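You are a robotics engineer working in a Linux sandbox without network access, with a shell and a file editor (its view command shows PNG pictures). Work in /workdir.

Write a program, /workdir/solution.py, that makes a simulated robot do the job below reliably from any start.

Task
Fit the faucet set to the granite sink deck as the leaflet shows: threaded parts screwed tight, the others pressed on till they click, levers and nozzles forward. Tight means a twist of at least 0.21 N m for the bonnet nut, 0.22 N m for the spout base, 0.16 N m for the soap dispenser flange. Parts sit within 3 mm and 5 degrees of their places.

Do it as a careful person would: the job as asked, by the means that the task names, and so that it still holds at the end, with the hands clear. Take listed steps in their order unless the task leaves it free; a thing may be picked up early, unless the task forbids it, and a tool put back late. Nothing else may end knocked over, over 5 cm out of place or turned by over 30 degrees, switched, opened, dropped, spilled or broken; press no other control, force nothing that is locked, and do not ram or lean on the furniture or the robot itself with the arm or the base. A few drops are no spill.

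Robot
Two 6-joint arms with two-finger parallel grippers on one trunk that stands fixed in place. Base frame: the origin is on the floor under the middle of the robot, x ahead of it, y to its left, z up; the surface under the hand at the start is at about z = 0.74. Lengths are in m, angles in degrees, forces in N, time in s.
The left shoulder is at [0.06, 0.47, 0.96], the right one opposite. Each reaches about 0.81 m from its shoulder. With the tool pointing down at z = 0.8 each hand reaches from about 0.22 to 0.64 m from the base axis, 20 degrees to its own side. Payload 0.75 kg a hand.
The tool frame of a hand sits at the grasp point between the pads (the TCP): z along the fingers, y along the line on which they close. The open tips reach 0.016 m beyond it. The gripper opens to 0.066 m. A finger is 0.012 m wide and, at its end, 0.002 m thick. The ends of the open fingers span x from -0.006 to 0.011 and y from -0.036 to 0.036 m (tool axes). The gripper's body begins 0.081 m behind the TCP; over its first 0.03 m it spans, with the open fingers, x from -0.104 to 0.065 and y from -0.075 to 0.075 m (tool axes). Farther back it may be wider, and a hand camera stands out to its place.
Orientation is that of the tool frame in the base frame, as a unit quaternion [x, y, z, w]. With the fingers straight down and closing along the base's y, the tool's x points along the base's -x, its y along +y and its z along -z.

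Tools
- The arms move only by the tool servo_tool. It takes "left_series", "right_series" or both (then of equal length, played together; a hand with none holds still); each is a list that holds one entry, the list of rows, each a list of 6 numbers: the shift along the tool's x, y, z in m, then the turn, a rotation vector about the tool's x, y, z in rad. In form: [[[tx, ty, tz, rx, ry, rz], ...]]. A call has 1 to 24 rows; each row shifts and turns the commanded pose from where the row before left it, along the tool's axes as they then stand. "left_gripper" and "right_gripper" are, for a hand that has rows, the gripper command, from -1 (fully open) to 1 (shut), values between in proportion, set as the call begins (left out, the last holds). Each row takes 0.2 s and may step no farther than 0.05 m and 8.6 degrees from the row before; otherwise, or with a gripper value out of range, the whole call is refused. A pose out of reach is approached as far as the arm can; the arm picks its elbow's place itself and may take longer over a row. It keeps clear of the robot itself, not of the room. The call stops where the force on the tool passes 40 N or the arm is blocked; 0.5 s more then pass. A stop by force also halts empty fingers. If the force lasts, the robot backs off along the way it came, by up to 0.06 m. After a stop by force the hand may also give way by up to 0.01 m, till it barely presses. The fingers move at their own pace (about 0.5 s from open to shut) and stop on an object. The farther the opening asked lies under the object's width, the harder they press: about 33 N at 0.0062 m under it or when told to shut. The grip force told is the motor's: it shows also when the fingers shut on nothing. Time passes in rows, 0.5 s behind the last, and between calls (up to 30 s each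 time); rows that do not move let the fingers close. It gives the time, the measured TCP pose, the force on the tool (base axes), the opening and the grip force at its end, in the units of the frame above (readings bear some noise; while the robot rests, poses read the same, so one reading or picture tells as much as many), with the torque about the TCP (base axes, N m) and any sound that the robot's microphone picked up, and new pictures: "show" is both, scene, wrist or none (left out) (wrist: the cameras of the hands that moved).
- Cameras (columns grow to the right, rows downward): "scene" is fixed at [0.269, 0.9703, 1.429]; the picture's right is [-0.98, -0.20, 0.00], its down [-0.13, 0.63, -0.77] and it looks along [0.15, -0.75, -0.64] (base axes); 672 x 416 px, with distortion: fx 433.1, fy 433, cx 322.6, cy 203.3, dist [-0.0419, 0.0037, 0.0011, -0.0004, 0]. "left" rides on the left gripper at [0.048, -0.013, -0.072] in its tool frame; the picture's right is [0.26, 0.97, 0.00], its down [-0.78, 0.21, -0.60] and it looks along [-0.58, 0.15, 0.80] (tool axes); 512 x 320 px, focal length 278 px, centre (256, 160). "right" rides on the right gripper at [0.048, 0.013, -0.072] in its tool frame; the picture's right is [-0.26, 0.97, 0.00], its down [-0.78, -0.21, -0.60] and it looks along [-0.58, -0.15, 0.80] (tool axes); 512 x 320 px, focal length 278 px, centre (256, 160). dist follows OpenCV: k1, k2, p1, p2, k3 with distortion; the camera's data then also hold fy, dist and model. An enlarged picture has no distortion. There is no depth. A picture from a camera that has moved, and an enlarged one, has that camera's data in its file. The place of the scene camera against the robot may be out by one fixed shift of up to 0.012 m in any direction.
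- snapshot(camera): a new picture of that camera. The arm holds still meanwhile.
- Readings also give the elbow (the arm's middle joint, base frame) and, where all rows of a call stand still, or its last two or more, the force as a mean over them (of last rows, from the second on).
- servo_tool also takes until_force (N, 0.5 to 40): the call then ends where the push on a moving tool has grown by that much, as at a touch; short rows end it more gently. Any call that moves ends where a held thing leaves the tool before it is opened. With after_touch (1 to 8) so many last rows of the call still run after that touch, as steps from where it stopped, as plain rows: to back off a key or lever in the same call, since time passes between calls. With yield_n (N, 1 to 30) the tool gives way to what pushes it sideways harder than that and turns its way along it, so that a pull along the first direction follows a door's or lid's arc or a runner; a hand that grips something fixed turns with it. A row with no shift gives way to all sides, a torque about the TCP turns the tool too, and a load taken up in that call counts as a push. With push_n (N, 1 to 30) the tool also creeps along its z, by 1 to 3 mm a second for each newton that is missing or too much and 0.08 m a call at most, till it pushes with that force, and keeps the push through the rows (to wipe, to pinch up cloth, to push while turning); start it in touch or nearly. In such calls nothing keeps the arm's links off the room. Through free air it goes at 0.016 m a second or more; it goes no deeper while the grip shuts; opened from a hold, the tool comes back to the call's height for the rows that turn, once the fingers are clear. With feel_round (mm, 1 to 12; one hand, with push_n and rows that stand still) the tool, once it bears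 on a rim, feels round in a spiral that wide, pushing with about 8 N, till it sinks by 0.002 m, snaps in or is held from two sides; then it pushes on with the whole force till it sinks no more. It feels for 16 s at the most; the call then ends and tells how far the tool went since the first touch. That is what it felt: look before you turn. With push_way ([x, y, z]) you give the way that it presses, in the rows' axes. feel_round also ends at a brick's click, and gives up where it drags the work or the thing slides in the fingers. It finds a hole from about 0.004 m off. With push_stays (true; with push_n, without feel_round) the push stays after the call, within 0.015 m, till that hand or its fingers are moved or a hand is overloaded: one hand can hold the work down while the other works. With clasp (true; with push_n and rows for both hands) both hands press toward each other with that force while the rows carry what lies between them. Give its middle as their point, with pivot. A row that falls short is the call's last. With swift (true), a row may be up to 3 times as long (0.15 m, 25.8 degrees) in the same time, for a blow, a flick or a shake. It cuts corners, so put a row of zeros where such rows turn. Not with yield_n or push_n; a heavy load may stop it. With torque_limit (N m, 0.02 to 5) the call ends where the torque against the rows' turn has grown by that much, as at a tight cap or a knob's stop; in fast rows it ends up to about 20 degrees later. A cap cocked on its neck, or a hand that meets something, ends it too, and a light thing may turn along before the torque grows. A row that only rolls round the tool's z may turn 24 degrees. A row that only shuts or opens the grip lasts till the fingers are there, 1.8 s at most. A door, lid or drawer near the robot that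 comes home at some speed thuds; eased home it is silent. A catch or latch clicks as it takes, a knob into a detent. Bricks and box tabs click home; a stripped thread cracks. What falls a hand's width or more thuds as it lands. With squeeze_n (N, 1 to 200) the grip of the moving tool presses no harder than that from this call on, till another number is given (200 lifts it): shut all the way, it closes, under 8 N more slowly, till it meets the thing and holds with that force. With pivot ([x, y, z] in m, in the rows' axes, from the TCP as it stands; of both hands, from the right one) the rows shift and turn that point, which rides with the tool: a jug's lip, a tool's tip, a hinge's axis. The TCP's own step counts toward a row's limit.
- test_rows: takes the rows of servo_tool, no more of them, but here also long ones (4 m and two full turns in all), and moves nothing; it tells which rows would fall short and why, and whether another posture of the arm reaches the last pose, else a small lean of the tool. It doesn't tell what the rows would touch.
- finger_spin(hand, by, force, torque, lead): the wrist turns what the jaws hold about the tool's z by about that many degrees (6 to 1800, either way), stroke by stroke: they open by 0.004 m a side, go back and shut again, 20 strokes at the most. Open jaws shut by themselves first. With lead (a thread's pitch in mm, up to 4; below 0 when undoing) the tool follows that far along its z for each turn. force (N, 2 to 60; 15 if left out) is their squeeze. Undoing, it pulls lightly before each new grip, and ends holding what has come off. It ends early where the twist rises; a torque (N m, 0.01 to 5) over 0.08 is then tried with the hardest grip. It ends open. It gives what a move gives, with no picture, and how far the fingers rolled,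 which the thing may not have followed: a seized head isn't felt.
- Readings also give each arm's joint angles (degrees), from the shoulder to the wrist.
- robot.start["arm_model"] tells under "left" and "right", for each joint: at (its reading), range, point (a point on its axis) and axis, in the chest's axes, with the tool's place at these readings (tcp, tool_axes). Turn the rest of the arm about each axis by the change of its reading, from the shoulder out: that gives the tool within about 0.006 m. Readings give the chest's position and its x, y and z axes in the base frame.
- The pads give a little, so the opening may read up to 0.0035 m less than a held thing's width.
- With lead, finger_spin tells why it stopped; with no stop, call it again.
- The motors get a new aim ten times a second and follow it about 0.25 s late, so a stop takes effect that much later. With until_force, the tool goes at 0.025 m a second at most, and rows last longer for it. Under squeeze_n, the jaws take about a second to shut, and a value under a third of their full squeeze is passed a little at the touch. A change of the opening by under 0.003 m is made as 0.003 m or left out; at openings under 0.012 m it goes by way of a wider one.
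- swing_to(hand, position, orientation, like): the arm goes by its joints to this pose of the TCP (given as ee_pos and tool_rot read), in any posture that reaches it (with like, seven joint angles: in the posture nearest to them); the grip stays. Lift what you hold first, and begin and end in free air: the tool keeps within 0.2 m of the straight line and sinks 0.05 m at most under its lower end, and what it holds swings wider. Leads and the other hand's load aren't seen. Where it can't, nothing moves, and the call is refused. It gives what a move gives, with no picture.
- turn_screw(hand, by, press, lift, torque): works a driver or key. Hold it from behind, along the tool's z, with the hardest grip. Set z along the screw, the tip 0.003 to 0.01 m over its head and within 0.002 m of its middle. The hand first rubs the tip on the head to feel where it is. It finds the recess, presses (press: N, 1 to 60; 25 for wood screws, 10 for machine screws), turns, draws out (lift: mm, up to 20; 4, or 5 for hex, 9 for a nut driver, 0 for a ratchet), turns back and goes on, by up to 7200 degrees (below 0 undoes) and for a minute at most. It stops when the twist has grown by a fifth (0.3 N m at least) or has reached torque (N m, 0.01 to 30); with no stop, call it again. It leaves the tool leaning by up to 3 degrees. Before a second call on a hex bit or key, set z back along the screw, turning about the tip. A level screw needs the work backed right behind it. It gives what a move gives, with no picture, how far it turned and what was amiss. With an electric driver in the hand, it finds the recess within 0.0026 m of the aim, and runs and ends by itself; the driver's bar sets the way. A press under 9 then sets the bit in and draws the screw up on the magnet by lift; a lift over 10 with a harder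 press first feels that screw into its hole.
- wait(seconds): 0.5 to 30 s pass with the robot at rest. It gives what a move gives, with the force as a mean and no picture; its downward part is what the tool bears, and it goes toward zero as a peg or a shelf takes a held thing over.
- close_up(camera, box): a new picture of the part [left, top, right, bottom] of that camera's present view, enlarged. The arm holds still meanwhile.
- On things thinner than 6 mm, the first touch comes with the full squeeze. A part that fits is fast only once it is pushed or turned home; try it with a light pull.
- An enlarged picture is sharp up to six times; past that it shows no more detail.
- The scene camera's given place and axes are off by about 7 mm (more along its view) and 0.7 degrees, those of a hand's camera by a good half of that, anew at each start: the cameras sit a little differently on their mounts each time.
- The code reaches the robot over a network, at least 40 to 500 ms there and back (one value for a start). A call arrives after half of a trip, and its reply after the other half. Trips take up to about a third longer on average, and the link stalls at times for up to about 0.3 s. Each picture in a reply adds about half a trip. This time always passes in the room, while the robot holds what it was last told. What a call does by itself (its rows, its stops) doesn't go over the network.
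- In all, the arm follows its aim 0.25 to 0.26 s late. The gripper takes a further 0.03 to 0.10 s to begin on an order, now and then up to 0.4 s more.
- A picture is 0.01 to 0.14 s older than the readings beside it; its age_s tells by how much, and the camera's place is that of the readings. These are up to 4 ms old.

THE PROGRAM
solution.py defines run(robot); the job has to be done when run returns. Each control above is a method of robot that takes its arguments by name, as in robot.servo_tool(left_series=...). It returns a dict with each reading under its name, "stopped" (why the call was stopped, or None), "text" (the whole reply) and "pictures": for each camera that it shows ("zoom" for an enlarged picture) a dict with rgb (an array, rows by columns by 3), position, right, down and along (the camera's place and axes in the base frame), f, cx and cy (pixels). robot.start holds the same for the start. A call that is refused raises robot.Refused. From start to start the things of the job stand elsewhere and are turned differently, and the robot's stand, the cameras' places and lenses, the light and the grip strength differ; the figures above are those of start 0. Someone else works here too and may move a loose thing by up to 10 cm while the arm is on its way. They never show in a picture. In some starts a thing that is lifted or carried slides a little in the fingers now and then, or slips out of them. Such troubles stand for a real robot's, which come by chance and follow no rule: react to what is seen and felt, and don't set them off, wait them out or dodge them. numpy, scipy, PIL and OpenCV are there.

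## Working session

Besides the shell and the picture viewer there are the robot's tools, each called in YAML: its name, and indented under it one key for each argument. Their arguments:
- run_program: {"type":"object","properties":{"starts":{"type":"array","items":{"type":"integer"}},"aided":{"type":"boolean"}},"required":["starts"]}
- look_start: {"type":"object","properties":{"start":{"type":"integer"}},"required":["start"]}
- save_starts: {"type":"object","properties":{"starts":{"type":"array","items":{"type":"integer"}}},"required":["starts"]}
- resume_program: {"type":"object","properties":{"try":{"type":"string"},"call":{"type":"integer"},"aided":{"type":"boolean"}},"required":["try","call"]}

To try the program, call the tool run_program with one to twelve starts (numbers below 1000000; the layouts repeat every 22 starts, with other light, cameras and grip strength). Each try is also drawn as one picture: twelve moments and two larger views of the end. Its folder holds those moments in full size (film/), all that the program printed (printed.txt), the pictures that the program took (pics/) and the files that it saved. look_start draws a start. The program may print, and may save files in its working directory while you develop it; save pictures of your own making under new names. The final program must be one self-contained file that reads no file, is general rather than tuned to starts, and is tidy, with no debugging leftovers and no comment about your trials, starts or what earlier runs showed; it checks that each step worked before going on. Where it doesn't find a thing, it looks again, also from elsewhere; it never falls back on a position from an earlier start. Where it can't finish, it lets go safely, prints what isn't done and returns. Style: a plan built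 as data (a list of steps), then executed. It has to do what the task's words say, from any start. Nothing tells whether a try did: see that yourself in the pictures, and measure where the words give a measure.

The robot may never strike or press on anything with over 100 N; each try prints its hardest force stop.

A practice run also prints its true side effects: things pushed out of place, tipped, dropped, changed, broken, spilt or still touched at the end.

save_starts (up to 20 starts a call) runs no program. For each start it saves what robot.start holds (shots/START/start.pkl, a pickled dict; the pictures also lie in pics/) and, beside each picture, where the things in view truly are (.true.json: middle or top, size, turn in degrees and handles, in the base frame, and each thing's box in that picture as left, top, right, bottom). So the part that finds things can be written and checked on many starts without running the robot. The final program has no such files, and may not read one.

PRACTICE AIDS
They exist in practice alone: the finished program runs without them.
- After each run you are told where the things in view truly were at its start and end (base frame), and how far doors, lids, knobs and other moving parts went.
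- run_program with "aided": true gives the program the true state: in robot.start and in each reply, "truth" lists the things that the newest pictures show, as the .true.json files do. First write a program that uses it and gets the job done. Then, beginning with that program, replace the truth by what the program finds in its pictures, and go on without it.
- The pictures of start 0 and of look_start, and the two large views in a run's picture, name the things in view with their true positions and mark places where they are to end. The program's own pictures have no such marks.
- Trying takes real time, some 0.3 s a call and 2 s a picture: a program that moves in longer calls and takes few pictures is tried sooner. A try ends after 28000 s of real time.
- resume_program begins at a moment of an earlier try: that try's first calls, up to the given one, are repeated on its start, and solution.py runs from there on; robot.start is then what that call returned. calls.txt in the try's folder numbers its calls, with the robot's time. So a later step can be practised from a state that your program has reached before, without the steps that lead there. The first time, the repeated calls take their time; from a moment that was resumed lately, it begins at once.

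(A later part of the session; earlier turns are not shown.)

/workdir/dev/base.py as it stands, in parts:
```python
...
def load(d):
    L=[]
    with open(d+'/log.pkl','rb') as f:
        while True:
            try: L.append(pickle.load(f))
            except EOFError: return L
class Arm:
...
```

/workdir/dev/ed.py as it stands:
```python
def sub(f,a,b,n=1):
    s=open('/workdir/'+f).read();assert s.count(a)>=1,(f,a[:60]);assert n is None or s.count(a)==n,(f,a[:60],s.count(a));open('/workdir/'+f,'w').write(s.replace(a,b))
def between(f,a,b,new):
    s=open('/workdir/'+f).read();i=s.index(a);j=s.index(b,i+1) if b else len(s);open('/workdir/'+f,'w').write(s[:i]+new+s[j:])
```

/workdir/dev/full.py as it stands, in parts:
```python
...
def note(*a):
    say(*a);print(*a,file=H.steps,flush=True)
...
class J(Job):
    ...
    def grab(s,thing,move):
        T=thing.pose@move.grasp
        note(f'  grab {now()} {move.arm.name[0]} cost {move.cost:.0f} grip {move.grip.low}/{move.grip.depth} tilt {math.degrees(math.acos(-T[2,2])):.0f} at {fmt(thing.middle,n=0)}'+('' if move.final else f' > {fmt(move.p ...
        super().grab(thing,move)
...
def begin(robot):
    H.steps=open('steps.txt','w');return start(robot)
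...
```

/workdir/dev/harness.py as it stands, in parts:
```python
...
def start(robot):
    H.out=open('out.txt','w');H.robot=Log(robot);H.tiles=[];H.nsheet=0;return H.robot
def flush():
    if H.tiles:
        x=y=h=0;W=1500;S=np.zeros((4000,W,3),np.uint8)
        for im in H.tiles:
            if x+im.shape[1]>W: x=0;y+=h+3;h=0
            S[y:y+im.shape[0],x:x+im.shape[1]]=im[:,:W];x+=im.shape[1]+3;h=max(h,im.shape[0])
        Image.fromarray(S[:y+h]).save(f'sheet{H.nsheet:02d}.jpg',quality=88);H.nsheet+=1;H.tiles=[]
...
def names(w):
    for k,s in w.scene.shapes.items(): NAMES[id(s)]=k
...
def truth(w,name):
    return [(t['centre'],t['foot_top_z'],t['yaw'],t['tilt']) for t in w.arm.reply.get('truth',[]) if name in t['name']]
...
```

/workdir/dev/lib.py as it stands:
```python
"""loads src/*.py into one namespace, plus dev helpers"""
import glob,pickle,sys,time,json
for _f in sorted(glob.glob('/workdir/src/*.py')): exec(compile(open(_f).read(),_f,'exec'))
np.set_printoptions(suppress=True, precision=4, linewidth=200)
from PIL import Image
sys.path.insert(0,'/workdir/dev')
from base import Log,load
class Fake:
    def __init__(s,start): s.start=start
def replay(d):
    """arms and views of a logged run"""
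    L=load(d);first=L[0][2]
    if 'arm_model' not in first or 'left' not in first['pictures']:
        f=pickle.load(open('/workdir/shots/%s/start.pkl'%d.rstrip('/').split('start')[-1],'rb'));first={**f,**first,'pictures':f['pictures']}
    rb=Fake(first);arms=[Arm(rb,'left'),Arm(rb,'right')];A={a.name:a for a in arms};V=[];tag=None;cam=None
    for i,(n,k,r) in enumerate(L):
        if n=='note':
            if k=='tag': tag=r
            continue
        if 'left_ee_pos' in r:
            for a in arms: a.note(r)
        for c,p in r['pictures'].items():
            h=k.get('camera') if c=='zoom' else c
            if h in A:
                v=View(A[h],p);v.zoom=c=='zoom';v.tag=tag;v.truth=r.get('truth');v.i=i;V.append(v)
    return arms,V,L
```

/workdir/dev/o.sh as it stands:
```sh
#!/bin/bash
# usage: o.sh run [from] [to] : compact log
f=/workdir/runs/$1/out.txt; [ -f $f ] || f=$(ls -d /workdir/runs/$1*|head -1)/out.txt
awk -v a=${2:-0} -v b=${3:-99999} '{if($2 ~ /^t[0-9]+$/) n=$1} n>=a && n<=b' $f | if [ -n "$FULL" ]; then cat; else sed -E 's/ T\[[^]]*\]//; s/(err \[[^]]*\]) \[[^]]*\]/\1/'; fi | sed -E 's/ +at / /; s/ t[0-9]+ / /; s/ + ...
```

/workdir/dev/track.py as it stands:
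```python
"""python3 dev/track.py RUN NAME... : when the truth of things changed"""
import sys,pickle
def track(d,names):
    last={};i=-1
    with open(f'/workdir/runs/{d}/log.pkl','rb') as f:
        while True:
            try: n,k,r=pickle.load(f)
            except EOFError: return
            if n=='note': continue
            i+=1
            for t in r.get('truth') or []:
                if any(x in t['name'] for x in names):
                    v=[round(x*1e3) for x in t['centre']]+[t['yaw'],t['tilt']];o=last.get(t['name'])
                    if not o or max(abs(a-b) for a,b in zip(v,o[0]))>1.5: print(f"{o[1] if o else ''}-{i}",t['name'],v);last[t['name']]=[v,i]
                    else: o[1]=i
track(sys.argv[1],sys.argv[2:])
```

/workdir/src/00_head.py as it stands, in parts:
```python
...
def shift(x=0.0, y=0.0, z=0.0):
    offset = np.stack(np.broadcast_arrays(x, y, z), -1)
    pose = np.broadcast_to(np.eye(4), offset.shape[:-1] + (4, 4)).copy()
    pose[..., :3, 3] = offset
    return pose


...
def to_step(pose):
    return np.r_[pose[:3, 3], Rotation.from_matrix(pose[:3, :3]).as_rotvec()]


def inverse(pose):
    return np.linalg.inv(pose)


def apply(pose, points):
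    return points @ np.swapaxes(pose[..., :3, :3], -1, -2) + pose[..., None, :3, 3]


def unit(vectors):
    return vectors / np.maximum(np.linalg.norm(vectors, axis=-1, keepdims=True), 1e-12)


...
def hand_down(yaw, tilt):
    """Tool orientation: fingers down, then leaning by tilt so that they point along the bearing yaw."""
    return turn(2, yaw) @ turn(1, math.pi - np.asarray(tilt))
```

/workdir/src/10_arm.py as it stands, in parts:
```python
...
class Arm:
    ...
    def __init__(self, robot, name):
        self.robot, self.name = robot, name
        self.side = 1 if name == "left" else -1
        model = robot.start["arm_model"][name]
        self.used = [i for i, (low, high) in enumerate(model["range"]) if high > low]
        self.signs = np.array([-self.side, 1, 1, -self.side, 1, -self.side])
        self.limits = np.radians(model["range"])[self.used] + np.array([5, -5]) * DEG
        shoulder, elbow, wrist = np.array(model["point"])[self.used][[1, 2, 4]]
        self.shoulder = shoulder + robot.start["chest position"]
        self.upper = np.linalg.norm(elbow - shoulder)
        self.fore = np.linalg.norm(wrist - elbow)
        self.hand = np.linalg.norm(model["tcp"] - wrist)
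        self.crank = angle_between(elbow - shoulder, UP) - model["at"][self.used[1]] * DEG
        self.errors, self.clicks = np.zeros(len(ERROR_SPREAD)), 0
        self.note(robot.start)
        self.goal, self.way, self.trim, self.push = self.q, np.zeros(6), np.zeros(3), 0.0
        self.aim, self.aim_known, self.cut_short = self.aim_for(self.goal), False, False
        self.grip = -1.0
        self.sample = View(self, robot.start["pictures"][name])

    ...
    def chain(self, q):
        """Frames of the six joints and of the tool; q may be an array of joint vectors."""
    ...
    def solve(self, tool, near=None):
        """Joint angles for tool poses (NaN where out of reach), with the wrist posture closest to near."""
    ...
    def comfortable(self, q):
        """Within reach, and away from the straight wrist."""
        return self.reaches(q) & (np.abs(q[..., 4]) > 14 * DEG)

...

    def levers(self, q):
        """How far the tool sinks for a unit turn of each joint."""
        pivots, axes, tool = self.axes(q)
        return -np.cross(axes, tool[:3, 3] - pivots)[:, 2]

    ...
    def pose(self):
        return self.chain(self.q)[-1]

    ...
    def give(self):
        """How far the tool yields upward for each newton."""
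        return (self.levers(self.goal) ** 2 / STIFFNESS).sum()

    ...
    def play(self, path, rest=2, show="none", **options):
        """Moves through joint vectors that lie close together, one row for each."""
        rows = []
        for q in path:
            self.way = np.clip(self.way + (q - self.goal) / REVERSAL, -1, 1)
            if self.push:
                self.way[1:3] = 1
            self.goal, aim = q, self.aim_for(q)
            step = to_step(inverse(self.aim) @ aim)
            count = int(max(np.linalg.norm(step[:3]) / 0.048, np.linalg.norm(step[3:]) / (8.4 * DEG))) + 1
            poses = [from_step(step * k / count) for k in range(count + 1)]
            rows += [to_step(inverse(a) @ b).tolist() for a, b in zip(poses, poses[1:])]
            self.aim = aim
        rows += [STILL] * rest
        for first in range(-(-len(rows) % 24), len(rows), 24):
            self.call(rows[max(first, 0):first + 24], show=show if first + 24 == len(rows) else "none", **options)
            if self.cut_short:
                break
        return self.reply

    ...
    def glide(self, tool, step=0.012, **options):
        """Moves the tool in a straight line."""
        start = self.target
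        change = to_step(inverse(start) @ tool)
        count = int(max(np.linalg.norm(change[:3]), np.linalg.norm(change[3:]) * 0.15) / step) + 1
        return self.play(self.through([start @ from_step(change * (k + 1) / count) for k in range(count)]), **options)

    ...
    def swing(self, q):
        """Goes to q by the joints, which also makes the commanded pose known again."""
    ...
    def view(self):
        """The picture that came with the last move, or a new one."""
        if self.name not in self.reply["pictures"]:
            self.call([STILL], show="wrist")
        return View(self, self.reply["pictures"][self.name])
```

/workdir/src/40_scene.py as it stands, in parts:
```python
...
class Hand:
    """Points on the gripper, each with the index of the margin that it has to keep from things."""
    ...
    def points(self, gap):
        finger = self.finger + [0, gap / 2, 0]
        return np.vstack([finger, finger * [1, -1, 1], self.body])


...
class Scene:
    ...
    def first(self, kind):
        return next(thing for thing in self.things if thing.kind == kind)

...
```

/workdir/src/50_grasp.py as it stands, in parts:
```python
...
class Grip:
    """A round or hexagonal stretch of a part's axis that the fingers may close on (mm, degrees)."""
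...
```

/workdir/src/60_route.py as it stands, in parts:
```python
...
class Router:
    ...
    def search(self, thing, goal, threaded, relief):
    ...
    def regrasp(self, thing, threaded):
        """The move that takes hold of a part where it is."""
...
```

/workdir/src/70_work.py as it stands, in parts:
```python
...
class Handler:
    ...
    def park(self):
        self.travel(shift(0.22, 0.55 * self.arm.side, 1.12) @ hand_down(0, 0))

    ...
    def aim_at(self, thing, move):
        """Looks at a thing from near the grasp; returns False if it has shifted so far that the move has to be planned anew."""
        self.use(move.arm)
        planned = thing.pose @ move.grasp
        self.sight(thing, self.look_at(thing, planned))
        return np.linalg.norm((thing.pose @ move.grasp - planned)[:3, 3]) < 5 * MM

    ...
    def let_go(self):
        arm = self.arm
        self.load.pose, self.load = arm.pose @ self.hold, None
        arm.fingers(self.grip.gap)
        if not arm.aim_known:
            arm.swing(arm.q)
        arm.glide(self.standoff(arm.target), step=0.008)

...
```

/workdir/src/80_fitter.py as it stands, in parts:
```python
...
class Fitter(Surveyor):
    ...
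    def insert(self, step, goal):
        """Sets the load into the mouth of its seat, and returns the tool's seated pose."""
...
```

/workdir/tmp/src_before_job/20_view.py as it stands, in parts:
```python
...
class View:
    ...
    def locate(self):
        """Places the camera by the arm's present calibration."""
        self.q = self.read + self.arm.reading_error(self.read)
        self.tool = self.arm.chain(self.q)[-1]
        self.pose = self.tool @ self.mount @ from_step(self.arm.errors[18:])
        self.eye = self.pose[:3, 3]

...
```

```bash
cd /workdir; export W=150; FULL=1 dev/o.sh 033_start14 559 569; dev/o.sh 033_start10 81 88;  dev/o.sh 033_start10 129 136; dev/o.sh 033_start1 983 1034 | cut -c1-100; grep -h "gap" runs/033_start{1,14}/out.txt | grep -B0 -E " n2 " | sed -E 's/.*gap ([0-9.]+).*/\1/' | sort -n | uniq -c | awk '{printf "%s:%s ",$2,$1}'
```

```text
559 l n4 [477.2 18.5 905.6] err [0.1 -0.1 1.4] [-0.4 -0.3 -0.0] F[-5 5 1] T[0.21 0.13 0.04] gap 66.1
   fit cold lever 3.5 score 0.54 moved [-0.4 0.3 0.1] turned [-0.0 0.0 -0.1] -> [529.7 2.6 842.1]
  grab #559 l cost 0 grip 14/9.0 tilt 30 [506 9 858]
560 l n4 [516.6 20.1 908.7] err [0.8 0.7 -0.2] [0.2 0.1 -0.0] F[-10 9 -1] T[-0.11 -0.15 0.03] gap 43.1
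561 l n6 [524.6 12.8 886.9] err [1.1 2.6 -1.3] [0.4 0.1 0.0] F[-10 10 0] T[0.11 0.18 -0.03] gap 43.1
562 l n4 [528.7 6.0 880.6] err [1.9 -0.3 1.1] [0.0 -0.3 -0.0] F[-10 10 -0] T[-0.03 -0.07 0.00] gap 43.1
563 l n4 [528.8 4.2 874.7] err [0.1 0.2 0.4] [0.2 -0.1 -0.1] F[-9 10 0] T[0.13 0.08 0.00] gap 43.1
564 l n2 [528.7 4.0 874.7] err [0.0 0.0 0.4] [0.2 -0.1 -0.1] F[-9 10 0] T[0.02 -0.24 0.06] gap 28.8
565 l n7 [528.5 3.7 875.2] err [0.1 0.0 0.9] [0.3 -0.5 -0.9] F[-7 9 0] T[-0.28 -0.12 -0.32] gap 27.4
566 l n2 [527.0 2.7 875.6] err [-1.5 -1.0 1.2] [0.2 -0.1 -0.1] F[-9 11 -1] T[-0.18 -0.09 -0.04] gap 43.4
567 l n7 [512.0 14.2 908.4] err [-0.3 -1.3 -0.6] [0.0 -0.1 -0.0] F[11 -11 -2] T[-0.21 -0.10 -0.07] gap 43.4
568 l n4 [469.4 29.2 939.8] err [2.5 -0.3 0.8] [0.1 -0.0 -0.0] F[9 -10 0] T[0.15 0.03 0.01] gap 66.1
   fit deck+ 2 score 0.47 moved [0.0 0.1 0.1] turned [-0.0 0.1 0.1] -> [-0.7 -0.6 0.5]
   fit cold lever 0.4 score 0.39 moved [0.1 -0.3 0.5] turned [-0.3 -0.2 1.2] -> [530.3 2.6 842.2]
  check #569 h 0.5 turn 0.4 | true foot 0 tilt 0
SNAP 9_569 569
STEP 9 hot lever #569 t1294
81 l n24 [400.7 1.9 787.8] err [-1.1 -0.4 0.8] F[-6 7 2] gap 66.0
   fit gasket 3.5 score 0.85 moved [-1.9 -0.9 0.2] turned [0.0 0.0 0.1] -> [400.3 2.9 739.0]
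  grab #81 l cost 4 grip 0/9.0 tilt 20 [400 3 740]
82 l n3 [400.8 8.4 781.5] err [-1.3 -1.3 0.7] F[7 -9 -3] gap 66.0
83 l n4 [401.7 7.1 773.3] err [0.3 0.4 1.0] F[-6 7 3] gap 66.0
84 l n4 [399.7 3.3 762.9] err [-0.8 -0.2 0.0] F[-6 7 3] gap 66.0
85 l n4 [400.7 1.4 758.3] err [0.8 -0.1 1.0] F[-6 9 4] gap 66.0
86 l n2 [399.8 -0.2 758.1] err [-0.1 -1.7 0.8] F[-6 7 4] gap 50.3
87 l n8 [401.6 -0.0 805.5] err [1.7 -1.5 0.3] F[-1 0 -0] gap 50.0 stopped in row 6 (left hand): the held thing left the tool; the commanded pose is no
   fit gasket 1.2 score 0.03 moved [-1.6 -0.0 -0.9] turned [0.1 -0.3 -0.0] -> [7.8 -0.0 16.0]
   fit gasket 3.5 score 0.04 moved [-8.6 -0.2 -1.2] turned [0.4 1.2 0.1] -> [0.8 -0.2 15.7]
  TROUBLE #88 Failed('the gasket lies badly in the fingers') < fit fetch lift measure_hold
129 l n24 [404.3 3.3 786.5] err [2.2 -0.2 -0.0] F[-6 7 2] gap 65.9
   fit gasket 3.5 score 0.86 moved [0.1 -0.8 0.7] turned [-0.0 0.0 -0.2] -> [402.7 4.1 739.0]
  grab #129 l cost 4 grip 0/9.0 tilt 20 [403 4 740]
130 l n3 [406.1 10.4 780.5] err [1.5 -0.6 -0.2] F[8 -9 -3] gap 65.9
131 l n4 [406.6 8.7 772.3] err [2.9 0.6 0.0] F[-5 6 2] gap 65.9
132 l n4 [402.6 4.6 763.4] err [-0.2 -0.1 0.5] F[-5 7 3] gap 65.9
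133 l n4 [402.3 3.3 758.2] err [-0.0 0.6 0.9] F[-6 8 4] gap 66.0
134 l n2 [401.2 2.3 758.1] err [-1.1 -0.4 0.8] F[-6 8 4] gap 50.2
135 l n9 [401.6 1.9 805.3] err [-0.7 -0.8 0.0] F[-0 1 -4] gap 50.2
   fit gasket 1.2 score 0.80 moved [-0.2 0.1 0.2] turned [0.1 -0.0 -0.0] -> [8.4 0.1 17.3]
   fit gasket 3.5 score 0.81 moved [-0.2 0.1 0.2] turned [0.1 -0.1 0.0] -> [8.3 0.1 17.4]
983 r n23 [342.4 -133.9 790.3] err [3.3 2.9 -3.9] F[-3 -6 2] gap 66.0
   fit flange 3.5 score 0.60 moved [0.6 -0.1 -1.0] turned [-0.1 0.0 -0.0] -> [367.1 -154.9 736.1]
  grab #983 r cost 2 grip 9/9.0 tilt 35 [367 -155 748]
984 r n3 [356.4 -140.6 780.2] err [3.6 4.9 -3.5] F[-1 1 3] gap 46.9
985 r n4 [359.6 -144.4 771.7] err [2.5 3.8 -4.6] F[-0 0 3] gap 46.9
986 r n4 [363.2 -149.1 767.9] err [1.3 2.4 -0.2] F[1 2 3] gap 46.9
987 r n4 [366.1 -152.7 762.9] err [1.3 0.7 -0.3] F[0 2 3] gap 46.9
988 r n2 [366.2 -153.1 762.5] err [1.4 0.3 -0.7] F[-0 2 5] gap 29.6
989 r n9 [365.2 -155.9 809.4] err [0.4 -2.6 -1.8] F[3 4 -5] gap 29.6
   fit flange 1.2 score 0.60 moved [-0.1 -0.1 0.3] turned [0.2 -0.3 -0.2] -> [13.4 -0.2 23.1]
   fit flange 3.5 score 0.60 moved [-0.1 -0.1 0.4] turned [0.2 -0.3 -0.3] -> [13.4 -0.2 23.1]
991 r n21 [593.4 -72.3 859.7] err [2.5 2.9 -4.8] F[2 1 2] gap 29.6
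   fit flange 1.2 score 0.40 moved [0.9 0.1 -0.1] turned [-0.0 0.7 0.0] -> [14.4 -0.1 22.9]
   fit flange 3.5 score 0.40 moved [0.9 0.1 -0.1] turned [-0.0 0.9 0.1] -> [14.5 -0.1 22.9]
   fit deck+ 2 score 0.46 moved [-1.4 -0.3 -1.5] turned [0.0 0.0 -0.0] -> [-1.6 0.5 -1.3]
994 r n7 [621.0 -86.1 855.2] err [4.1 1.9 -6.2] F[-15 -7 0] gap 29.6
995 r n4 [618.0 -88.5 842.9] err [1.2 -0.5 -10.5] F[10 5 6] gap 29.6
996 r n4 [618.0 -88.5 842.9] err [1.2 -0.5 -4.5] F[11 4 6] gap 29.6
997 r n5 [617.8 -88.5 843.0] err [1.0 -0.5 3.1] F[6 2 6] gap 29.6 push 1
998 r n3 [617.9 -88.6 842.9] err [1.0 -0.6 2.9] F[11 5 10] gap 29.6 push 3
999 r n3 [617.8 -88.6 842.9] err [1.0 -0.5 3.0] F[13 6 12] gap 29.6 push 7
1000 r n3 [617.6 -88.7 842.9] err [0.7 -0.7 3.0] F[7 4 11] gap 29.6 push 8
1001 r n6 [617.3 -87.8 871.9] err [0.5 0.2 4.5] F[0 0 -5] gap 29.6
1002 r n4 [617.4 -87.6 866.9] err [1.0 0.5 5.5] F[-0 0 1] gap 29.6
1003 r n4 [616.4 -88.4 856.7] err [0.0 -0.3 3.3] F[3 1 2] gap 29.6
1004 r n4 [616.5 -87.9 848.6] err [0.2 0.1 1.2] F[2 2 2] gap 29.6
1005 r n3 [615.7 -88.4 843.3] err [-0.7 -0.4 -2.3] F[3 1 5] gap 29.6 push 1
1006 r n4 [616.4 -87.9 843.1] err [0.0 0.1 2.8] F[1 -0 8] gap 29.6 push 2
1007 r n3 [616.7 -87.4 842.7] err [0.4 0.6 2.6] F[3 1 10] gap 29.6 push 5
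1008 r n3 [616.6 -87.4 842.7] err [0.2 0.6 3.0] F[-2 -0 11] gap 29.6 push 8
1009 r n6 [616.3 -88.3 866.0] err [-0.1 -0.3 -1.4] F[-0 -0 -5] gap 29.6
1010 r n4 [616.4 -88.1 862.0] err [-0.4 -1.0 0.6] F[-12 -6 0] gap 29.6
1011 r n4 [617.6 -87.4 854.4] err [0.7 -0.4 1.0] F[2 1 2] gap 29.6
1012 r n4 [616.3 -87.3 846.4] err [-0.6 -0.2 -1.0] F[1 0 2] gap 29.6
1013 r n4 [616.8 -86.9 843.0] err [-0.0 0.2 -0.4] F[2 -0 6] gap 29.6 push 1
1014 r n4 [616.9 -86.7 842.8] err [0.0 0.3 2.8] F[-1 -2 7] gap 29.6 push 1
1015 r n3 [617.3 -86.0 842.4] err [0.5 1.1 2.6] F[-12 -7 9] gap 29.2 push 4
1016 r n3 [618.0 -84.6 841.2] err [1.1 2.4 1.8] F[10 6 15] gap 29.6 push 8
1017 r n3 [617.6 -85.0 841.2] err [0.7 2.1 3.0] F[6 5 12] gap 29.6 push 8
1018 r n6 [616.0 -86.8 865.9] err [-0.9 0.2 -1.5] F[-0 -0 -5] gap 29.6
1019 r n4 [614.6 -87.6 862.7] err [-1.7 2.0 1.3] F[13 7 -3] gap 29.6
1020 r n4 [615.7 -89.2 852.4] err [-0.7 0.3 -1.0] F[1 0 2] gap 29.6
1021 r n4 [615.2 -89.6 844.4] err [-1.1 -0.1 -3.0] F[-7 -3 1] gap 29.6
1022 r n4 [616.5 -88.9 844.1] err [0.1 0.7 2.7] F[-12 -6 5] gap 29.6 push 1
1023 r n3 [617.5 -88.4 843.9] err [1.1 1.1 2.8] F[-1 -0 7] gap 29.6 push 3
1024 r n3 [617.4 -88.4 843.8] err [1.1 1.1 2.9] F[3 2 11] gap 29.6 push 7
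1025 r n3 [616.7 -89.9 841.6] err [0.4 -0.4 0.8] F[1 1 13] gap 29.6 push 8
1026 r n3 [616.7 -89.8 841.6] err [0.3 -0.3 3.0] F[-7 -3 11] gap 29.6 push 8
1027 r n6 [619.2 -88.5 869.9] err [2.8 1.0 2.5] F[0 1 -5] gap 29.6
1028 r n4 [619.8 -88.1 861.5] err [2.0 -1.1 0.1] F[-12 -7 0] gap 29.6
1029 r n4 [619.3 -87.0 853.8] err [1.4 0.0 0.4] F[1 -0 2] gap 29.6
1030 r n4 [618.8 -86.9 848.1] err [1.0 0.2 0.7] F[3 1 2] gap 29.6
1031 r n3 [617.1 -87.3 841.7] err [-0.7 -0.2 -3.4] F[5 2 4] gap 29.6 push 1
1032 r n5 [618.0 -86.5 841.3] err [0.1 0.5 2.6] F[5 1 7] gap 29.6 push 1
1033 r n3 [617.0 -87.1 835.0] err [-0.8 -0.1 -3.3] F[-2 -0 5] gap 29.2 push 3
  enter #1033 calls 40 [0.2 0.9]
1034 r n5 [617.5 -87.2 832.8] err [0.5 -0.1 0.8] F[6 1 11] gap 29.2 push 3
--:361 0.0:2 5.4:1 5.6:1 10.5:1 11.2:2 11.5:4 11.6:2 16.5:4 16.7:1 16.8:1 19.4:1 20.1:1 20.2:3 20.4:3 20.7:1 21.4:1 22.1:1 23.1:1 25.2:1 25.8:1 26.5:1 27.2:6 28.3:1 28.8:2 29.1:7 29.2:4 29.4:4 29.6:3 29.7:3 29.9:8 30.0:1 30.3:7 30.5:3 30.6:1 31.3:33 31.4:36 31.6:3 34.0:1 34.2:1 35.3:10 35.4:3 35.6:2 35.7:3 36.0:9 36.1:3 36.4:9 38.4:1 38.8:1 39.1:1 39.4:1 40.1:1 41.4:1 41.5:2 42.8:1 43.1:1 43.2:5 43.4:3 44.5:1 44.9:3 45.1:1 46.5:2 46.6:1 46.8:2 46.9:4 47.0:3 47.3:15 47.6:6 48.2:6 48.3:30 48.4:22 48.6:1 50.0:3 50.1:1 50.3:3 50.4:1 50.7:1 51.0:2 51.2:1 51.7:1 52.0:3 52.1:1 52.4:20 57.4:1 57.5:1 61.0:1 61.3:1 61.9:3 65.2:1 65.5:1 65.6:2 66.0:24 66.1:6 
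```

```bash
cd /workdir
cat >> dev/full.py <<'E'
def which(robot):
    for n in range(22):
        try:
            if np.allclose(pickle.load(open(f'/workdir/shots/{n}/start.pkl','rb'))['left_ee_pos'],robot.start['left_ee_pos'],atol=2e-4): return n
        except FileNotFoundError: pass
def quick(robot,cls,plan=PLAN):
    """a job that starts from the stored survey of this start"""
    n=which(robot);d=sorted(glob.glob(f'/workdir/runs/03[12]_start{n}'))[-1];w=cls(begin(robot),plan);w.number=n;names(w)
    for a,e in zip(w.arms,pickle.load(open(d+'/cal.pkl','rb'))[0]):
        w.scene.table=TABLE+HEADROOM-.02;w.arm=a;w.park()
    for a,e in zip(w.arms,pickle.load(open(d+'/cal.pkl','rb'))[0]):
        a.errors=e;a.sample.locate();a.swing(a.q)
    w.scene.table,T=pickle.load(open(d+'/things.pkl','rb'))
    for k,p,l in T: w.scene.add(k,p,l)
    w.scene.area=np.vstack([apply(t.pose,t.shape.sparse)[:,:2] for t in w.scene.things if t.kind!='sprayer'])
    return w
E
python3 - <<'E'
import sys;sys.path.insert(0,'dev')
from ed import *
f='src/10_arm.py'
sub(f,'''    def levers(self, q):
        """How far the tool sinks for a unit turn of each joint."""
        pivots, axes, tool = self.axes(q)
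        return -np.cross(axes, tool[:3, 3] - pivots)[:, 2]''','''    def levers(self, q):
        """How far the tool goes along the way of its push for a unit turn of each joint."""
        pivots, axes, tool = self.axes(q)
        return np.cross(axes, tool[:3, 3] - pivots) @ self.push_way''')
sub(f,'''        """How far the tool yields upward for each newton."""''','''        """How far the tool yields for each newton of its push."""''')
sub(f,'''        self.goal, self.way, self.trim, self.push = self.q, np.zeros(6), np.zeros(3), 0.0
''','''        self.goal, self.way, self.trim = self.q, np.zeros(6), np.zeros(3)
        self.push, self.push_way = 0.0, -UP
''')
sub(f,'''            if self.push:
                self.way[1:3] = 1''','''            if self.push and self.push_way[2] < 0:
                self.way[1:3] = 1''')
E
cat > solution.py <<'E'
import sys; sys.path.insert(0,'/workdir/dev')
from full import *
GRIPS['air gap body']=[Grip(12,32,30)];GRIPS['soap stud']=[Grip(4,15,20)];RESTS['air gap body']=RESTS['soap stud']=[]
def pull(w,goal):
    arm=w.arm;way=arm.push_way=unit((goal-arm.target)[:3,3]*[1,1,0])
    for _ in range(40):
        left=(goal-arm.pose)[:3,3]@way
        if left<2*MM or arm.cut_short: break
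        lag=(arm.target-arm.pose)[:3,3]@way
        arm.push=float(np.clip(arm.push+.6*(lag-2*MM)/arm.give,0,30))
        arm.glide(shift(*(-max(left-.008,0)*way))@goal,step=.004)
    arm.push=0;arm.glide(shift(*((arm.pose-arm.target)[:3,3]@way*way))@arm.target);arm.push_way=-UP
def run(robot):
    w=quick(robot,J)
    try:
        rng=np.random.default_rng(1);out=[]
        for a in w.arms:
            k=0
            while k<230:
                T=shift(rng.uniform(.22,.42),a.side*rng.uniform(-.05,.7),rng.uniform(.75,.84))
                b=math.atan2(*(T[:3,3]-a.shoulder)[1::-1]);T=T@hand_down(b+rng.uniform(-60,60)*DEG,rng.uniform(10,70)*DEG);q=a.solve(T)
                if not a.comfortable(q) or apply(T,w.scene.hand.points(.04))[:,2].min()<.73: continue
                k+=1;R=a.chain(q)[-1]
                r=robot.test_rows(**{a.name+'_series':[[to_step(inverse(a.aim)@R).tolist()]]})
                out.append((a.name,T,r['text']))
        pickle.dump(out,open('body.pkl','wb'))
        deck=w.scene.first('deck')
        for kind,sgn in (('air gap body',-1),('soap stud',1)):
            h=w.scene.first(kind);m=w.router.regrasp(h,False);w.aim_at(h,m);w.grab(h,m);t0=w.arm.target
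            pull(w,shift(*deck.pose[:3,0]*.03)@t0);w.arm.view();note('deck',truth(w,'deck'))
            pull(w,t0);w.let_go();w.arm.view();note('deck',truth(w,'deck'))
    except Exception: note(traceback.format_exc())
    finally: flush()
E
python3 -c "import solution"
```

```text
(no output)
```

run_program:
  starts: [6]
  aided: true

```text
start 6: the program ran to its end; ended at 310 s after 529 calls; force stops 0; side effects: none; picture: runs/034_start6/film.png
truly, at the start (base frame, m): granite sink deck middle [0.505, 0.015, 0.791], turned -90.0 degrees; red faucet cartridge middle [0.487, -0.302, 0.796], turned -90.0 degrees; handle escutcheon middle [0.298, 0.246, 0.758], turned 157.0 degrees; blue faucet cartridge middle [0.487, -0.358, 0.796], turned -90.0 degrees; handle escutcheon middle [0.281, -0.289, 0.758], turned 104.0 degrees; spout gasket middle [0.37, -0.33, 0.787], turned -90.0 degrees; soap pump middle [0.63, -0.137, 0.748], turned -91.0 degrees; side sprayer middle [0.475, 0.466, 0.754], turned -33.0 degrees; bonnet nut middle [0.291, 0.33, 0.748], turned 81.0 degrees; hot lever handle middle [0.38, 0.164, 0.756], turned -73.0 degrees; red index button middle [0.431, -0.302, 0.779], turned -90.0 degrees; bonnet nut middle [0.608, -0.016, 0.748], turned 61.0 degrees; cold lever handle middle [0.382, -0.173, 0.756], turned -55.0 degrees; blue index button middle [0.431, -0.358, 0.779], turned -90.0 degrees; spout base middle [0.283, 0.119, 0.76], turned -103.0 degrees; gooseneck spout middle [0.518, 0.336, 0.848], turned -93.0 degrees
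truly, at the end (base frame, m): granite sink deck middle [0.503, 0.016, 0.791], turned -90.0 degrees; red faucet cartridge middle [0.487, -0.302, 0.796], turned -90.0 degrees; handle escutcheon middle [0.298, 0.246, 0.758], turned 157.0 degrees; blue faucet cartridge middle [0.487, -0.358, 0.796], turned -90.0 degrees; handle escutcheon middle [0.281, -0.289, 0.758], turned 104.0 degrees; spout gasket middle [0.37, -0.33, 0.787], turned -90.0 degrees; soap pump middle [0.63, -0.137, 0.748], turned -91.0 degrees; side sprayer middle [0.475, 0.466, 0.754], turned -33.0 degrees; bonnet nut middle [0.291, 0.33, 0.748], turned 81.0 degrees; red index button middle [0.431, -0.302, 0.779], turned -90.0 degrees; bonnet nut middle [0.608, -0.016, 0.748], turned 61.0 degrees; cold lever handle middle [0.382, -0.173, 0.756], turned -55.0 degrees; blue index button middle [0.431, -0.358, 0.779], turned -90.0 degrees; gooseneck spout middle [0.518, 0.336, 0.848], turned -93.0 degrees; soap dispenser flange middle [0.288, -0.202, 0.752], turned -28.0 degrees; soap pump head middle [0.395, -0.038, 0.751], turned 91.0 degrees
```

```bash
cd /workdir; export W=110; dev/o.sh 034 465 530 | awk 'NR%2==1 || !/push/'; python3 dev/track.py 034_start6 deck | awk 'NR%2==1'; python3 - <<'E'
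import pickle,re,collections
B=pickle.load(open('runs/034_start6/body.pkl','rb'))
print(collections.Counter(re.sub(r'[-0-9.]+','N',b[2])[:200] for b in B).most_common(8))
E
```

```text
-0 granite sink deck [505, 15, 791, -90.0, 0]
14-15 granite sink deck [501, 16, 791, -89.0, 0]
17-18 granite sink deck [495, 18, 791, -87.0, 0]
26-27 granite sink deck [495, 18, 791, -86.0, 0]
28-29 granite sink deck [500, 18, 791, -88.0, 0]
30-31 granite sink deck [504, 18, 791, -89.0, 0]
48-49 granite sink deck [499, 16, 791, -91.0, 0]
51-52 granite sink deck [494, 15, 791, -93.0, 0]
58-59 granite sink deck [495, 16, 791, -93.0, 0]
60-61 granite sink deck [499, 16, 791, -91.0, 0]
[('every row is in reach', 383), ("left hand would fall short: row N (row N: the arm would meet the robot's body; short by N m and N degrees; no clear posture reaches the last pose from here; it does with the tool turned by [N, N, N] d", 22), ("right hand would fall short: row N (row N: the arm would meet the robot's body; short by N m and N degrees; no clear posture reaches the last pose from here; it does with the tool turned by [N, N, N] ", 17), ('left hand would fall short: row N (row N: joint N at its end (N is at the shoulder); short by N m and N degrees; another posture of the arm reaches the last pose)', 7), ("right hand would fall short: row N (row N: the arm can't take that pose from this posture; short by N m and N degrees; another posture of the arm reaches the last pose)", 7), ("left hand would fall short: row N (row N: the arm would meet the robot's body; short by N m and N degrees; no clear posture reaches the last pose from here)", 6), ("left hand would fall short: row N (row N: the arm can't take that pose from this posture; short by N m and N degrees; another posture of the arm reaches the last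 pose)", 6), ('right hand would fall short: row N (row N: joint N at its end (N is at the shoulder); short by N m and N degrees; another posture of the arm reaches the last pose)', 5)]
```

```bash
cd /workdir; export W=110; dev/o.sh 034 2 70 | grep -v "^   fit"| head -36; cat > tmp/body.py <<'E'
import sys;sys.path.insert(0,'dev')
from lib import *
B=pickle.load(open('runs/034_start6/body.pkl','rb'));st=pickle.load(open('shots/6/start.pkl','rb'));A={n:Arm(Fake(st),n) for n in('left','right')};hand=Hand()
im=np.full((500,1500,3),255,np.uint8)
for n,T,t in B:
    a=A[n];q=a.solve(T);bad="robot's body" in t and 'no clear posture' in t
    if 'every row' not in t and not bad: continue
    P=apply(T,np.array([[-.118,0,-.142],[-.118,0,-.097],[0,0,-.2]]));col=(255,0,0) if bad else (0,160,0)
    p=P[0];r=np.hypot(*(p-a.shoulder)[:2]);w=P[2]
    cv2.circle(im,(int(p[0]*1200),int(500-(p[2]-.7)*1400)),3,col,-1)
    cv2.circle(im,(int(500+r*1000),int(500-(p[2]-.7)*1400)),3,col,-1)
    cv2.circle(im,(int(1000+(q[2]/DEG-90)*7),int(250-q[4]/DEG*2.4)),3,col,-1)
for x in range(0,5): cv2.line(im,(x*120,0),(x*120,500),(200,200,200));cv2.line(im,(500+x*100,0),(500+x*100,500),(200,200,200));cv2.line(im,(0,500-x*140),(1000,500-x*140),(200,200,200))
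for x in range(0,8): cv2.line(im,(1000+x*70,0),(1000+x*70,500),(200,200,200))
Image.fromarray(im).save('tmp/a.png')
E
python3 tmp/body.py
```

```text
2 l n22 [221.8 549.5 1120.4] err [1.8 -0.5 0.4] F[4 2 3] gap 66.0
4 r n17 [219.7 -548.8 1119.5] err [-0.3 1.2 -0.5] F[5 -1 3] gap 66.0
7 r n3 [219.1 -549.2 1119.1] err [-0.9 0.8 -0.9] F[-3 2 -5] gap 66.0
8 l n23 [478.5 209.0 868.9] err [0.2 0.2 1.2] F[2 -1 3] gap 66.0
  grab #8 l cost 0 grip 12/9.0 tilt 15 [507 216 825]
9 l n3 [497.6 214.6 876.6] err [0.1 0.5 0.0] F[-7 4 -0] gap 46.0
10 l n6 [504.1 214.8 854.8] err [0.7 -0.9 1.4] F[-0 0 3] gap 46.0
11 l n4 [506.5 215.9 844.5] err [0.6 -0.4 0.8] F[-1 -0 3] gap 46.0
12 l n4 [508.3 216.3 839.6] err [0.9 -0.4 1.7] F[0 -1 3] gap 46.0
13 l n2 [508.4 216.9 838.6] err [1.0 0.2 0.7] F[-3 1 6] gap 29.6
14 l n4 [503.8 217.6 839.1] err [3.4 0.9 1.2] F[16 -9 -5] gap 29.2
15 l n4 [499.8 218.0 839.1] err [3.9 1.3 1.1] F[15 -6 -6] gap 29.2 push 1
16 l n4 [494.8 218.5 839.2] err [3.0 1.9 1.3] F[16 -8 -4] gap 29.2 push 2
17 l n4 [490.7 218.9 839.4] err [3.9 2.3 1.5] F[17 -6 -3] gap 29.2 push 2
18 l n4 [485.7 219.0 839.5] err [3.0 2.4 1.6] F[17 -7 -4] gap 29.2 push 3
19 l n4 [480.8 219.5 839.5] err [3.0 2.9 1.6] F[17 -7 -3] gap 29.2 push 4
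20 l n3 [480.5 219.6 839.5] err [3.0 2.9 1.5] F[18 -7 -4] gap 29.2 push 5
21 l n3 [479.7 219.4 839.5] err [2.3 2.7 1.6] F[16 -5 -4] gap 29.2 push 5
22 l n3 [479.5 219.5 839.5] err [2.0 2.8 1.5] F[17 -6 -2] gap 29.2 push 5
23 l n3 [479.2 219.4 839.5] err [1.8 2.8 1.6] F[17 -6 -4] gap 29.2 push 5
24 l n3 [479.7 219.2 839.2] err [0.4 2.6 1.2] F[-8 7 4] gap 29.2
25 l n1 [479.6 219.3 839.2] err [0.4 2.6 1.3] F[-9 7 5] gap 29.2
deck [([0.493, 0.018, 0.791], [0.74, 0.842], -86.0, 0)]
26 l n5 [482.7 219.3 838.7] err [-4.9 2.7 0.8] F[-20 11 9] gap 29.2
27 l n3 [485.6 219.2 838.9] err [-5.1 2.6 0.9] F[-20 10 10] gap 29.2 push 2
28 l n3 [490.3 219.2 838.5] err [-3.3 2.6 0.5] F[-19 10 8] gap 29.2 push 3
29 l n4 [495.6 219.1 838.4] err [-2.7 2.4 0.5] F[-20 10 6] gap 29.2 push 4
30 l n4 [500.9 219.2 838.3] err [-2.7 2.5 0.4] F[-20 9 6] gap 29.2 push 4
31 l n3 [504.7 219.2 838.1] err [-2.7 2.5 0.2] F[-20 9 5] gap 29.2 push 5
32 l n3 [505.0 219.2 838.0] err [-2.4 2.5 0.1] F[-15 6 8] gap 29.2 push 5
33 l n3 [505.2 219.2 838.0] err [-2.2 2.5 0.1] F[-17 6 8] gap 29.2 push 5
34 l n3 [505.4 219.0 838.0] err [-2.0 2.3 0.1] F[-17 7 8] gap 29.2 push 5
35 l n3 [505.1 219.2 838.2] err [-0.4 2.5 0.3] F[7 -4 -0] gap 29.2
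36 l n2 [504.4 218.7 838.4] err [-1.1 2.0 0.4] F[5 -3 -3] gap 46.4
37 l n8 [493.9 215.9 874.3] err [-1.6 1.9 -2.3] F[1 -0 -4] gap 46.4
38 l n1 [494.0 215.8 874.7] err [-1.5 1.7 -1.9] F[3 -1 -4] gap 46.4
```

View /workdir/tmp/a.png

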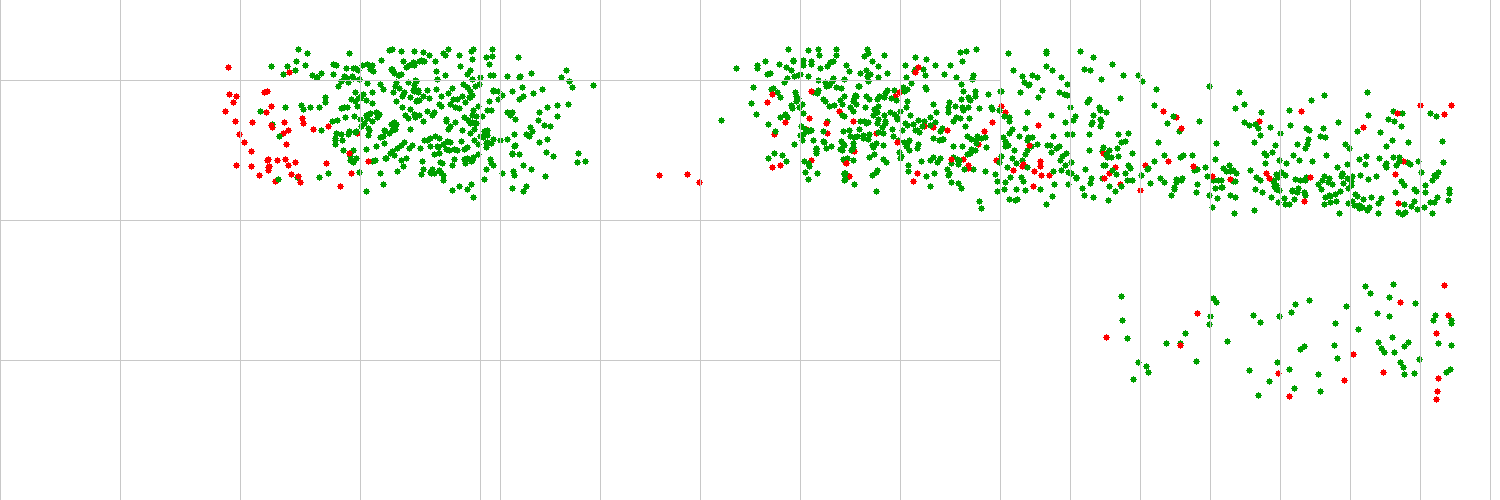

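```bash
cd /workdir; python3 - <<'E'
import sys;sys.path.insert(0,'dev')
from ed import *
f='src/10_arm.py'
sub(f,'''        """How far the tool goes along the way of its push for a unit turn of each joint."""
        pivots, axes, tool = self.axes(q)
        return np.cross(axes, tool[:3, 3] - pivots) @ self.push_way''','''        """How far the tool sinks for a unit turn of each joint."""
        pivots, axes, tool = self.axes(q)
        return -np.cross(axes, tool[:3, 3] - pivots)[:, 2]''')
sub(f,'''        """How far the tool yields for each newton of its push."""''','''        """How far the tool yields upward for each newton."""''')
sub(f,'''        self.goal, self.way, self.trim = self.q, np.zeros(6), np.zeros(3)
        self.push, self.push_way = 0.0, -UP
''','''        self.goal, self.way, self.trim, self.push = self.q, np.zeros(6), np.zeros(3), 0.0
''')
sub(f,'''            if self.push and self.push_way[2] < 0:''','''            if self.push:''')
E
cat > tmp/body.py <<'E'
import sys;sys.path.insert(0,'dev')
from lib import *
import re
B=pickle.load(open('runs/034_start6/body.pkl','rb'));st=pickle.load(open('shots/6/start.pkl','rb'));A={n:Arm(Fake(st),n) for n in('left','right')};hand=Hand()
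D=[(A[n],T,"robot's body" in t and 'no clear posture' in t,t) for n,T,t in B];D=[d for d in D if d[2] or 'every row' in d[3]]
bad=np.array([d[2] for d in D]);P=np.array([apply(d[1],hand.points(.066)) for d in D]);res=[]
for x0 in np.arange(.1,.26,.01):
  for z0 in np.arange(.66,.9,.01):
    dist=np.hypot(np.maximum(P[...,0]-x0,0),np.maximum(P[...,2]-z0,0)).min(1);r=np.sort(dist[bad])
    for k in (1,4): res.append((k,(dist[~bad]<=r[-k]).sum(),round(x0,2),round(z0,2),round(r[-k],3)))
print(len(D),bad.sum());print(sorted(r for r in res if r[0]==1)[:5]);print(sorted(r for r in res if r[0]==4)[:5])
for d in D:
    if d[2]: T=d[1];print(d[0].name[0],(T[:3,3]*1e3).round(),((T[:3,3]-.2*T[:3,2])*1e3).round(),re.search(r'short by ([0-9.]+)',d[3])[1],end=' | ')
E
python3 tmp/body.py
```

```text
431 48
[(1, np.int64(6), np.float64(0.17), np.float64(0.82), np.float64(0.014)), (1, np.int64(6), np.float64(0.18), np.float64(0.82), np.float64(0.008)), (1, np.int64(6), np.float64(0.18), np.float64(0.83), np.float64(0.003)), (1, np.int64(7), np.float64(0.13), np.float64(0.79), np.float64(0.063)), (1, np.int64(7), np.float64(0.14), np.float64(0.79), np.float64(0.054))]
[(4, np.int64(2), np.float64(0.16), np.float64(0.78), np.float64(0.036)), (4, np.int64(3), np.float64(0.1), np.float64(0.7), np.float64(0.131)), (4, np.int64(3), np.float64(0.1), np.float64(0.71), np.float64(0.124)), (4, np.int64(3), np.float64(0.1), np.float64(0.72), np.float64(0.117)), (4, np.int64(3), np.float64(0.11), np.float64(0.71), np.float64(0.118))]
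l [275. -45. 808.] [144.  69. 908.] 0.063 | l [276. 111. 808.] [105. 182. 883.] 0.074 | l [271.   5. 773.] [141.  93. 897.] 0.095 | l [246. 232. 788.] [143. 297. 947.] 0.038 | l [273. 166. 759.] [137. 233. 890.] 0.089 | l [246. 240. 781.] [132. 252. 944.] 0.038 | l [253. -32. 756.] [106.   2. 888.] 0.12 | l [235.   2. 758.] [120.  66. 909.] 0.105 | l [253. 211. 757.] [166. 272. 927.] 0.064 | l [252. 100. 776.] [139. 232. 875.] 0.098 | l [294.  38. 797.] [133. 115. 887.] 0.018 | l [297.  76. 757.] [126. 120. 850.] 0.123 | l [282. 211. 767.] [112. 194. 872.] 0.089 | l [228.  31. 797.] [242. 121. 975.] 0.047 | l [244. 112. 785.] [148. 141. 958.] 0.028 | l [246. 229. 789.] [ 91. 223. 915.] 0.054 | l [250.  27. 827.] [140. 178. 900.] 0.059 | l [240. 215. 782.] [ 94. 282. 900.] 0.067 | l [298. 179. 753.] [134. 171. 867.] 0.042 | l [257.  18. 756.] [162. 132. 891.] 0.109 | l [244. 128. 755.] [162. 135. 938.] 0.057 | l [222. 104. 804.] [128. 248. 905.] 0.062 | l [236. 228. 786.] [173. 310. 958.] 0.047 | l [227. 186. 808.] [201. 327. 948.] 0.043 | l [237.  -8. 753.] [275.  69. 934.] 0.018 | l [230. 259. 790.] [171. 272. 981.] 0.004 | l [237. 143. 777.] [260. 264. 935.] 0.015 | l [225. 117. 807.] [263. 226. 970.] 0.005 | r [ 295. -476.  755.] [ 180. -608.  851.] 0.068 | r [259. -51. 780.] [ 131. -116.  919.] 0.071 | r [276.  15. 771.] [ 179. -132.  867.] 0.067 | r [252.  45. 772.] [203.  -9. 959.] 0.043 | r [241. -41. 761.] [ 261. -109.  948.] 0.007 | r [247. -59. 759.] [ 226. -100.  953.] 0.066 | r [ 225. -681.  753.] [ 258. -564.  911.] 0.029 | r [246.  -6. 786.] [125. -68. 932.] 0.063 | r [ 234. -177.  790.] [ 250. -219.  985.] 0.017 | r [ 229. -363.  764.] [ 199. -540.  850.] 0.138 | r [220.  26. 755.] [265. -69. 925.] 0.149 | r [ 239. -194.  762.] [ 106. -294.  874.] 0.093 |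 r [ 258. -377.  757.] [ 215. -541.  863.] 0.1 | r [227.  43. 783.] [122. -31. 936.] 0.086 | r [248. -64. 833.] [ 80. -90. 940.] 0.022 | r [ 223. -155.  831.] [ 202. -221. 1019.] 0.008 | r [241. -41. 759.] [ 111. -100.  900.] 0.102 | r [226. -21. 780.] [189. -35. 976.] 0.037 | r [ 256. -215.  812.] [  94. -278.  910.] 0.045 | r [ 251. -223.  815.] [  81. -246.  919.] 0.039 | 
```

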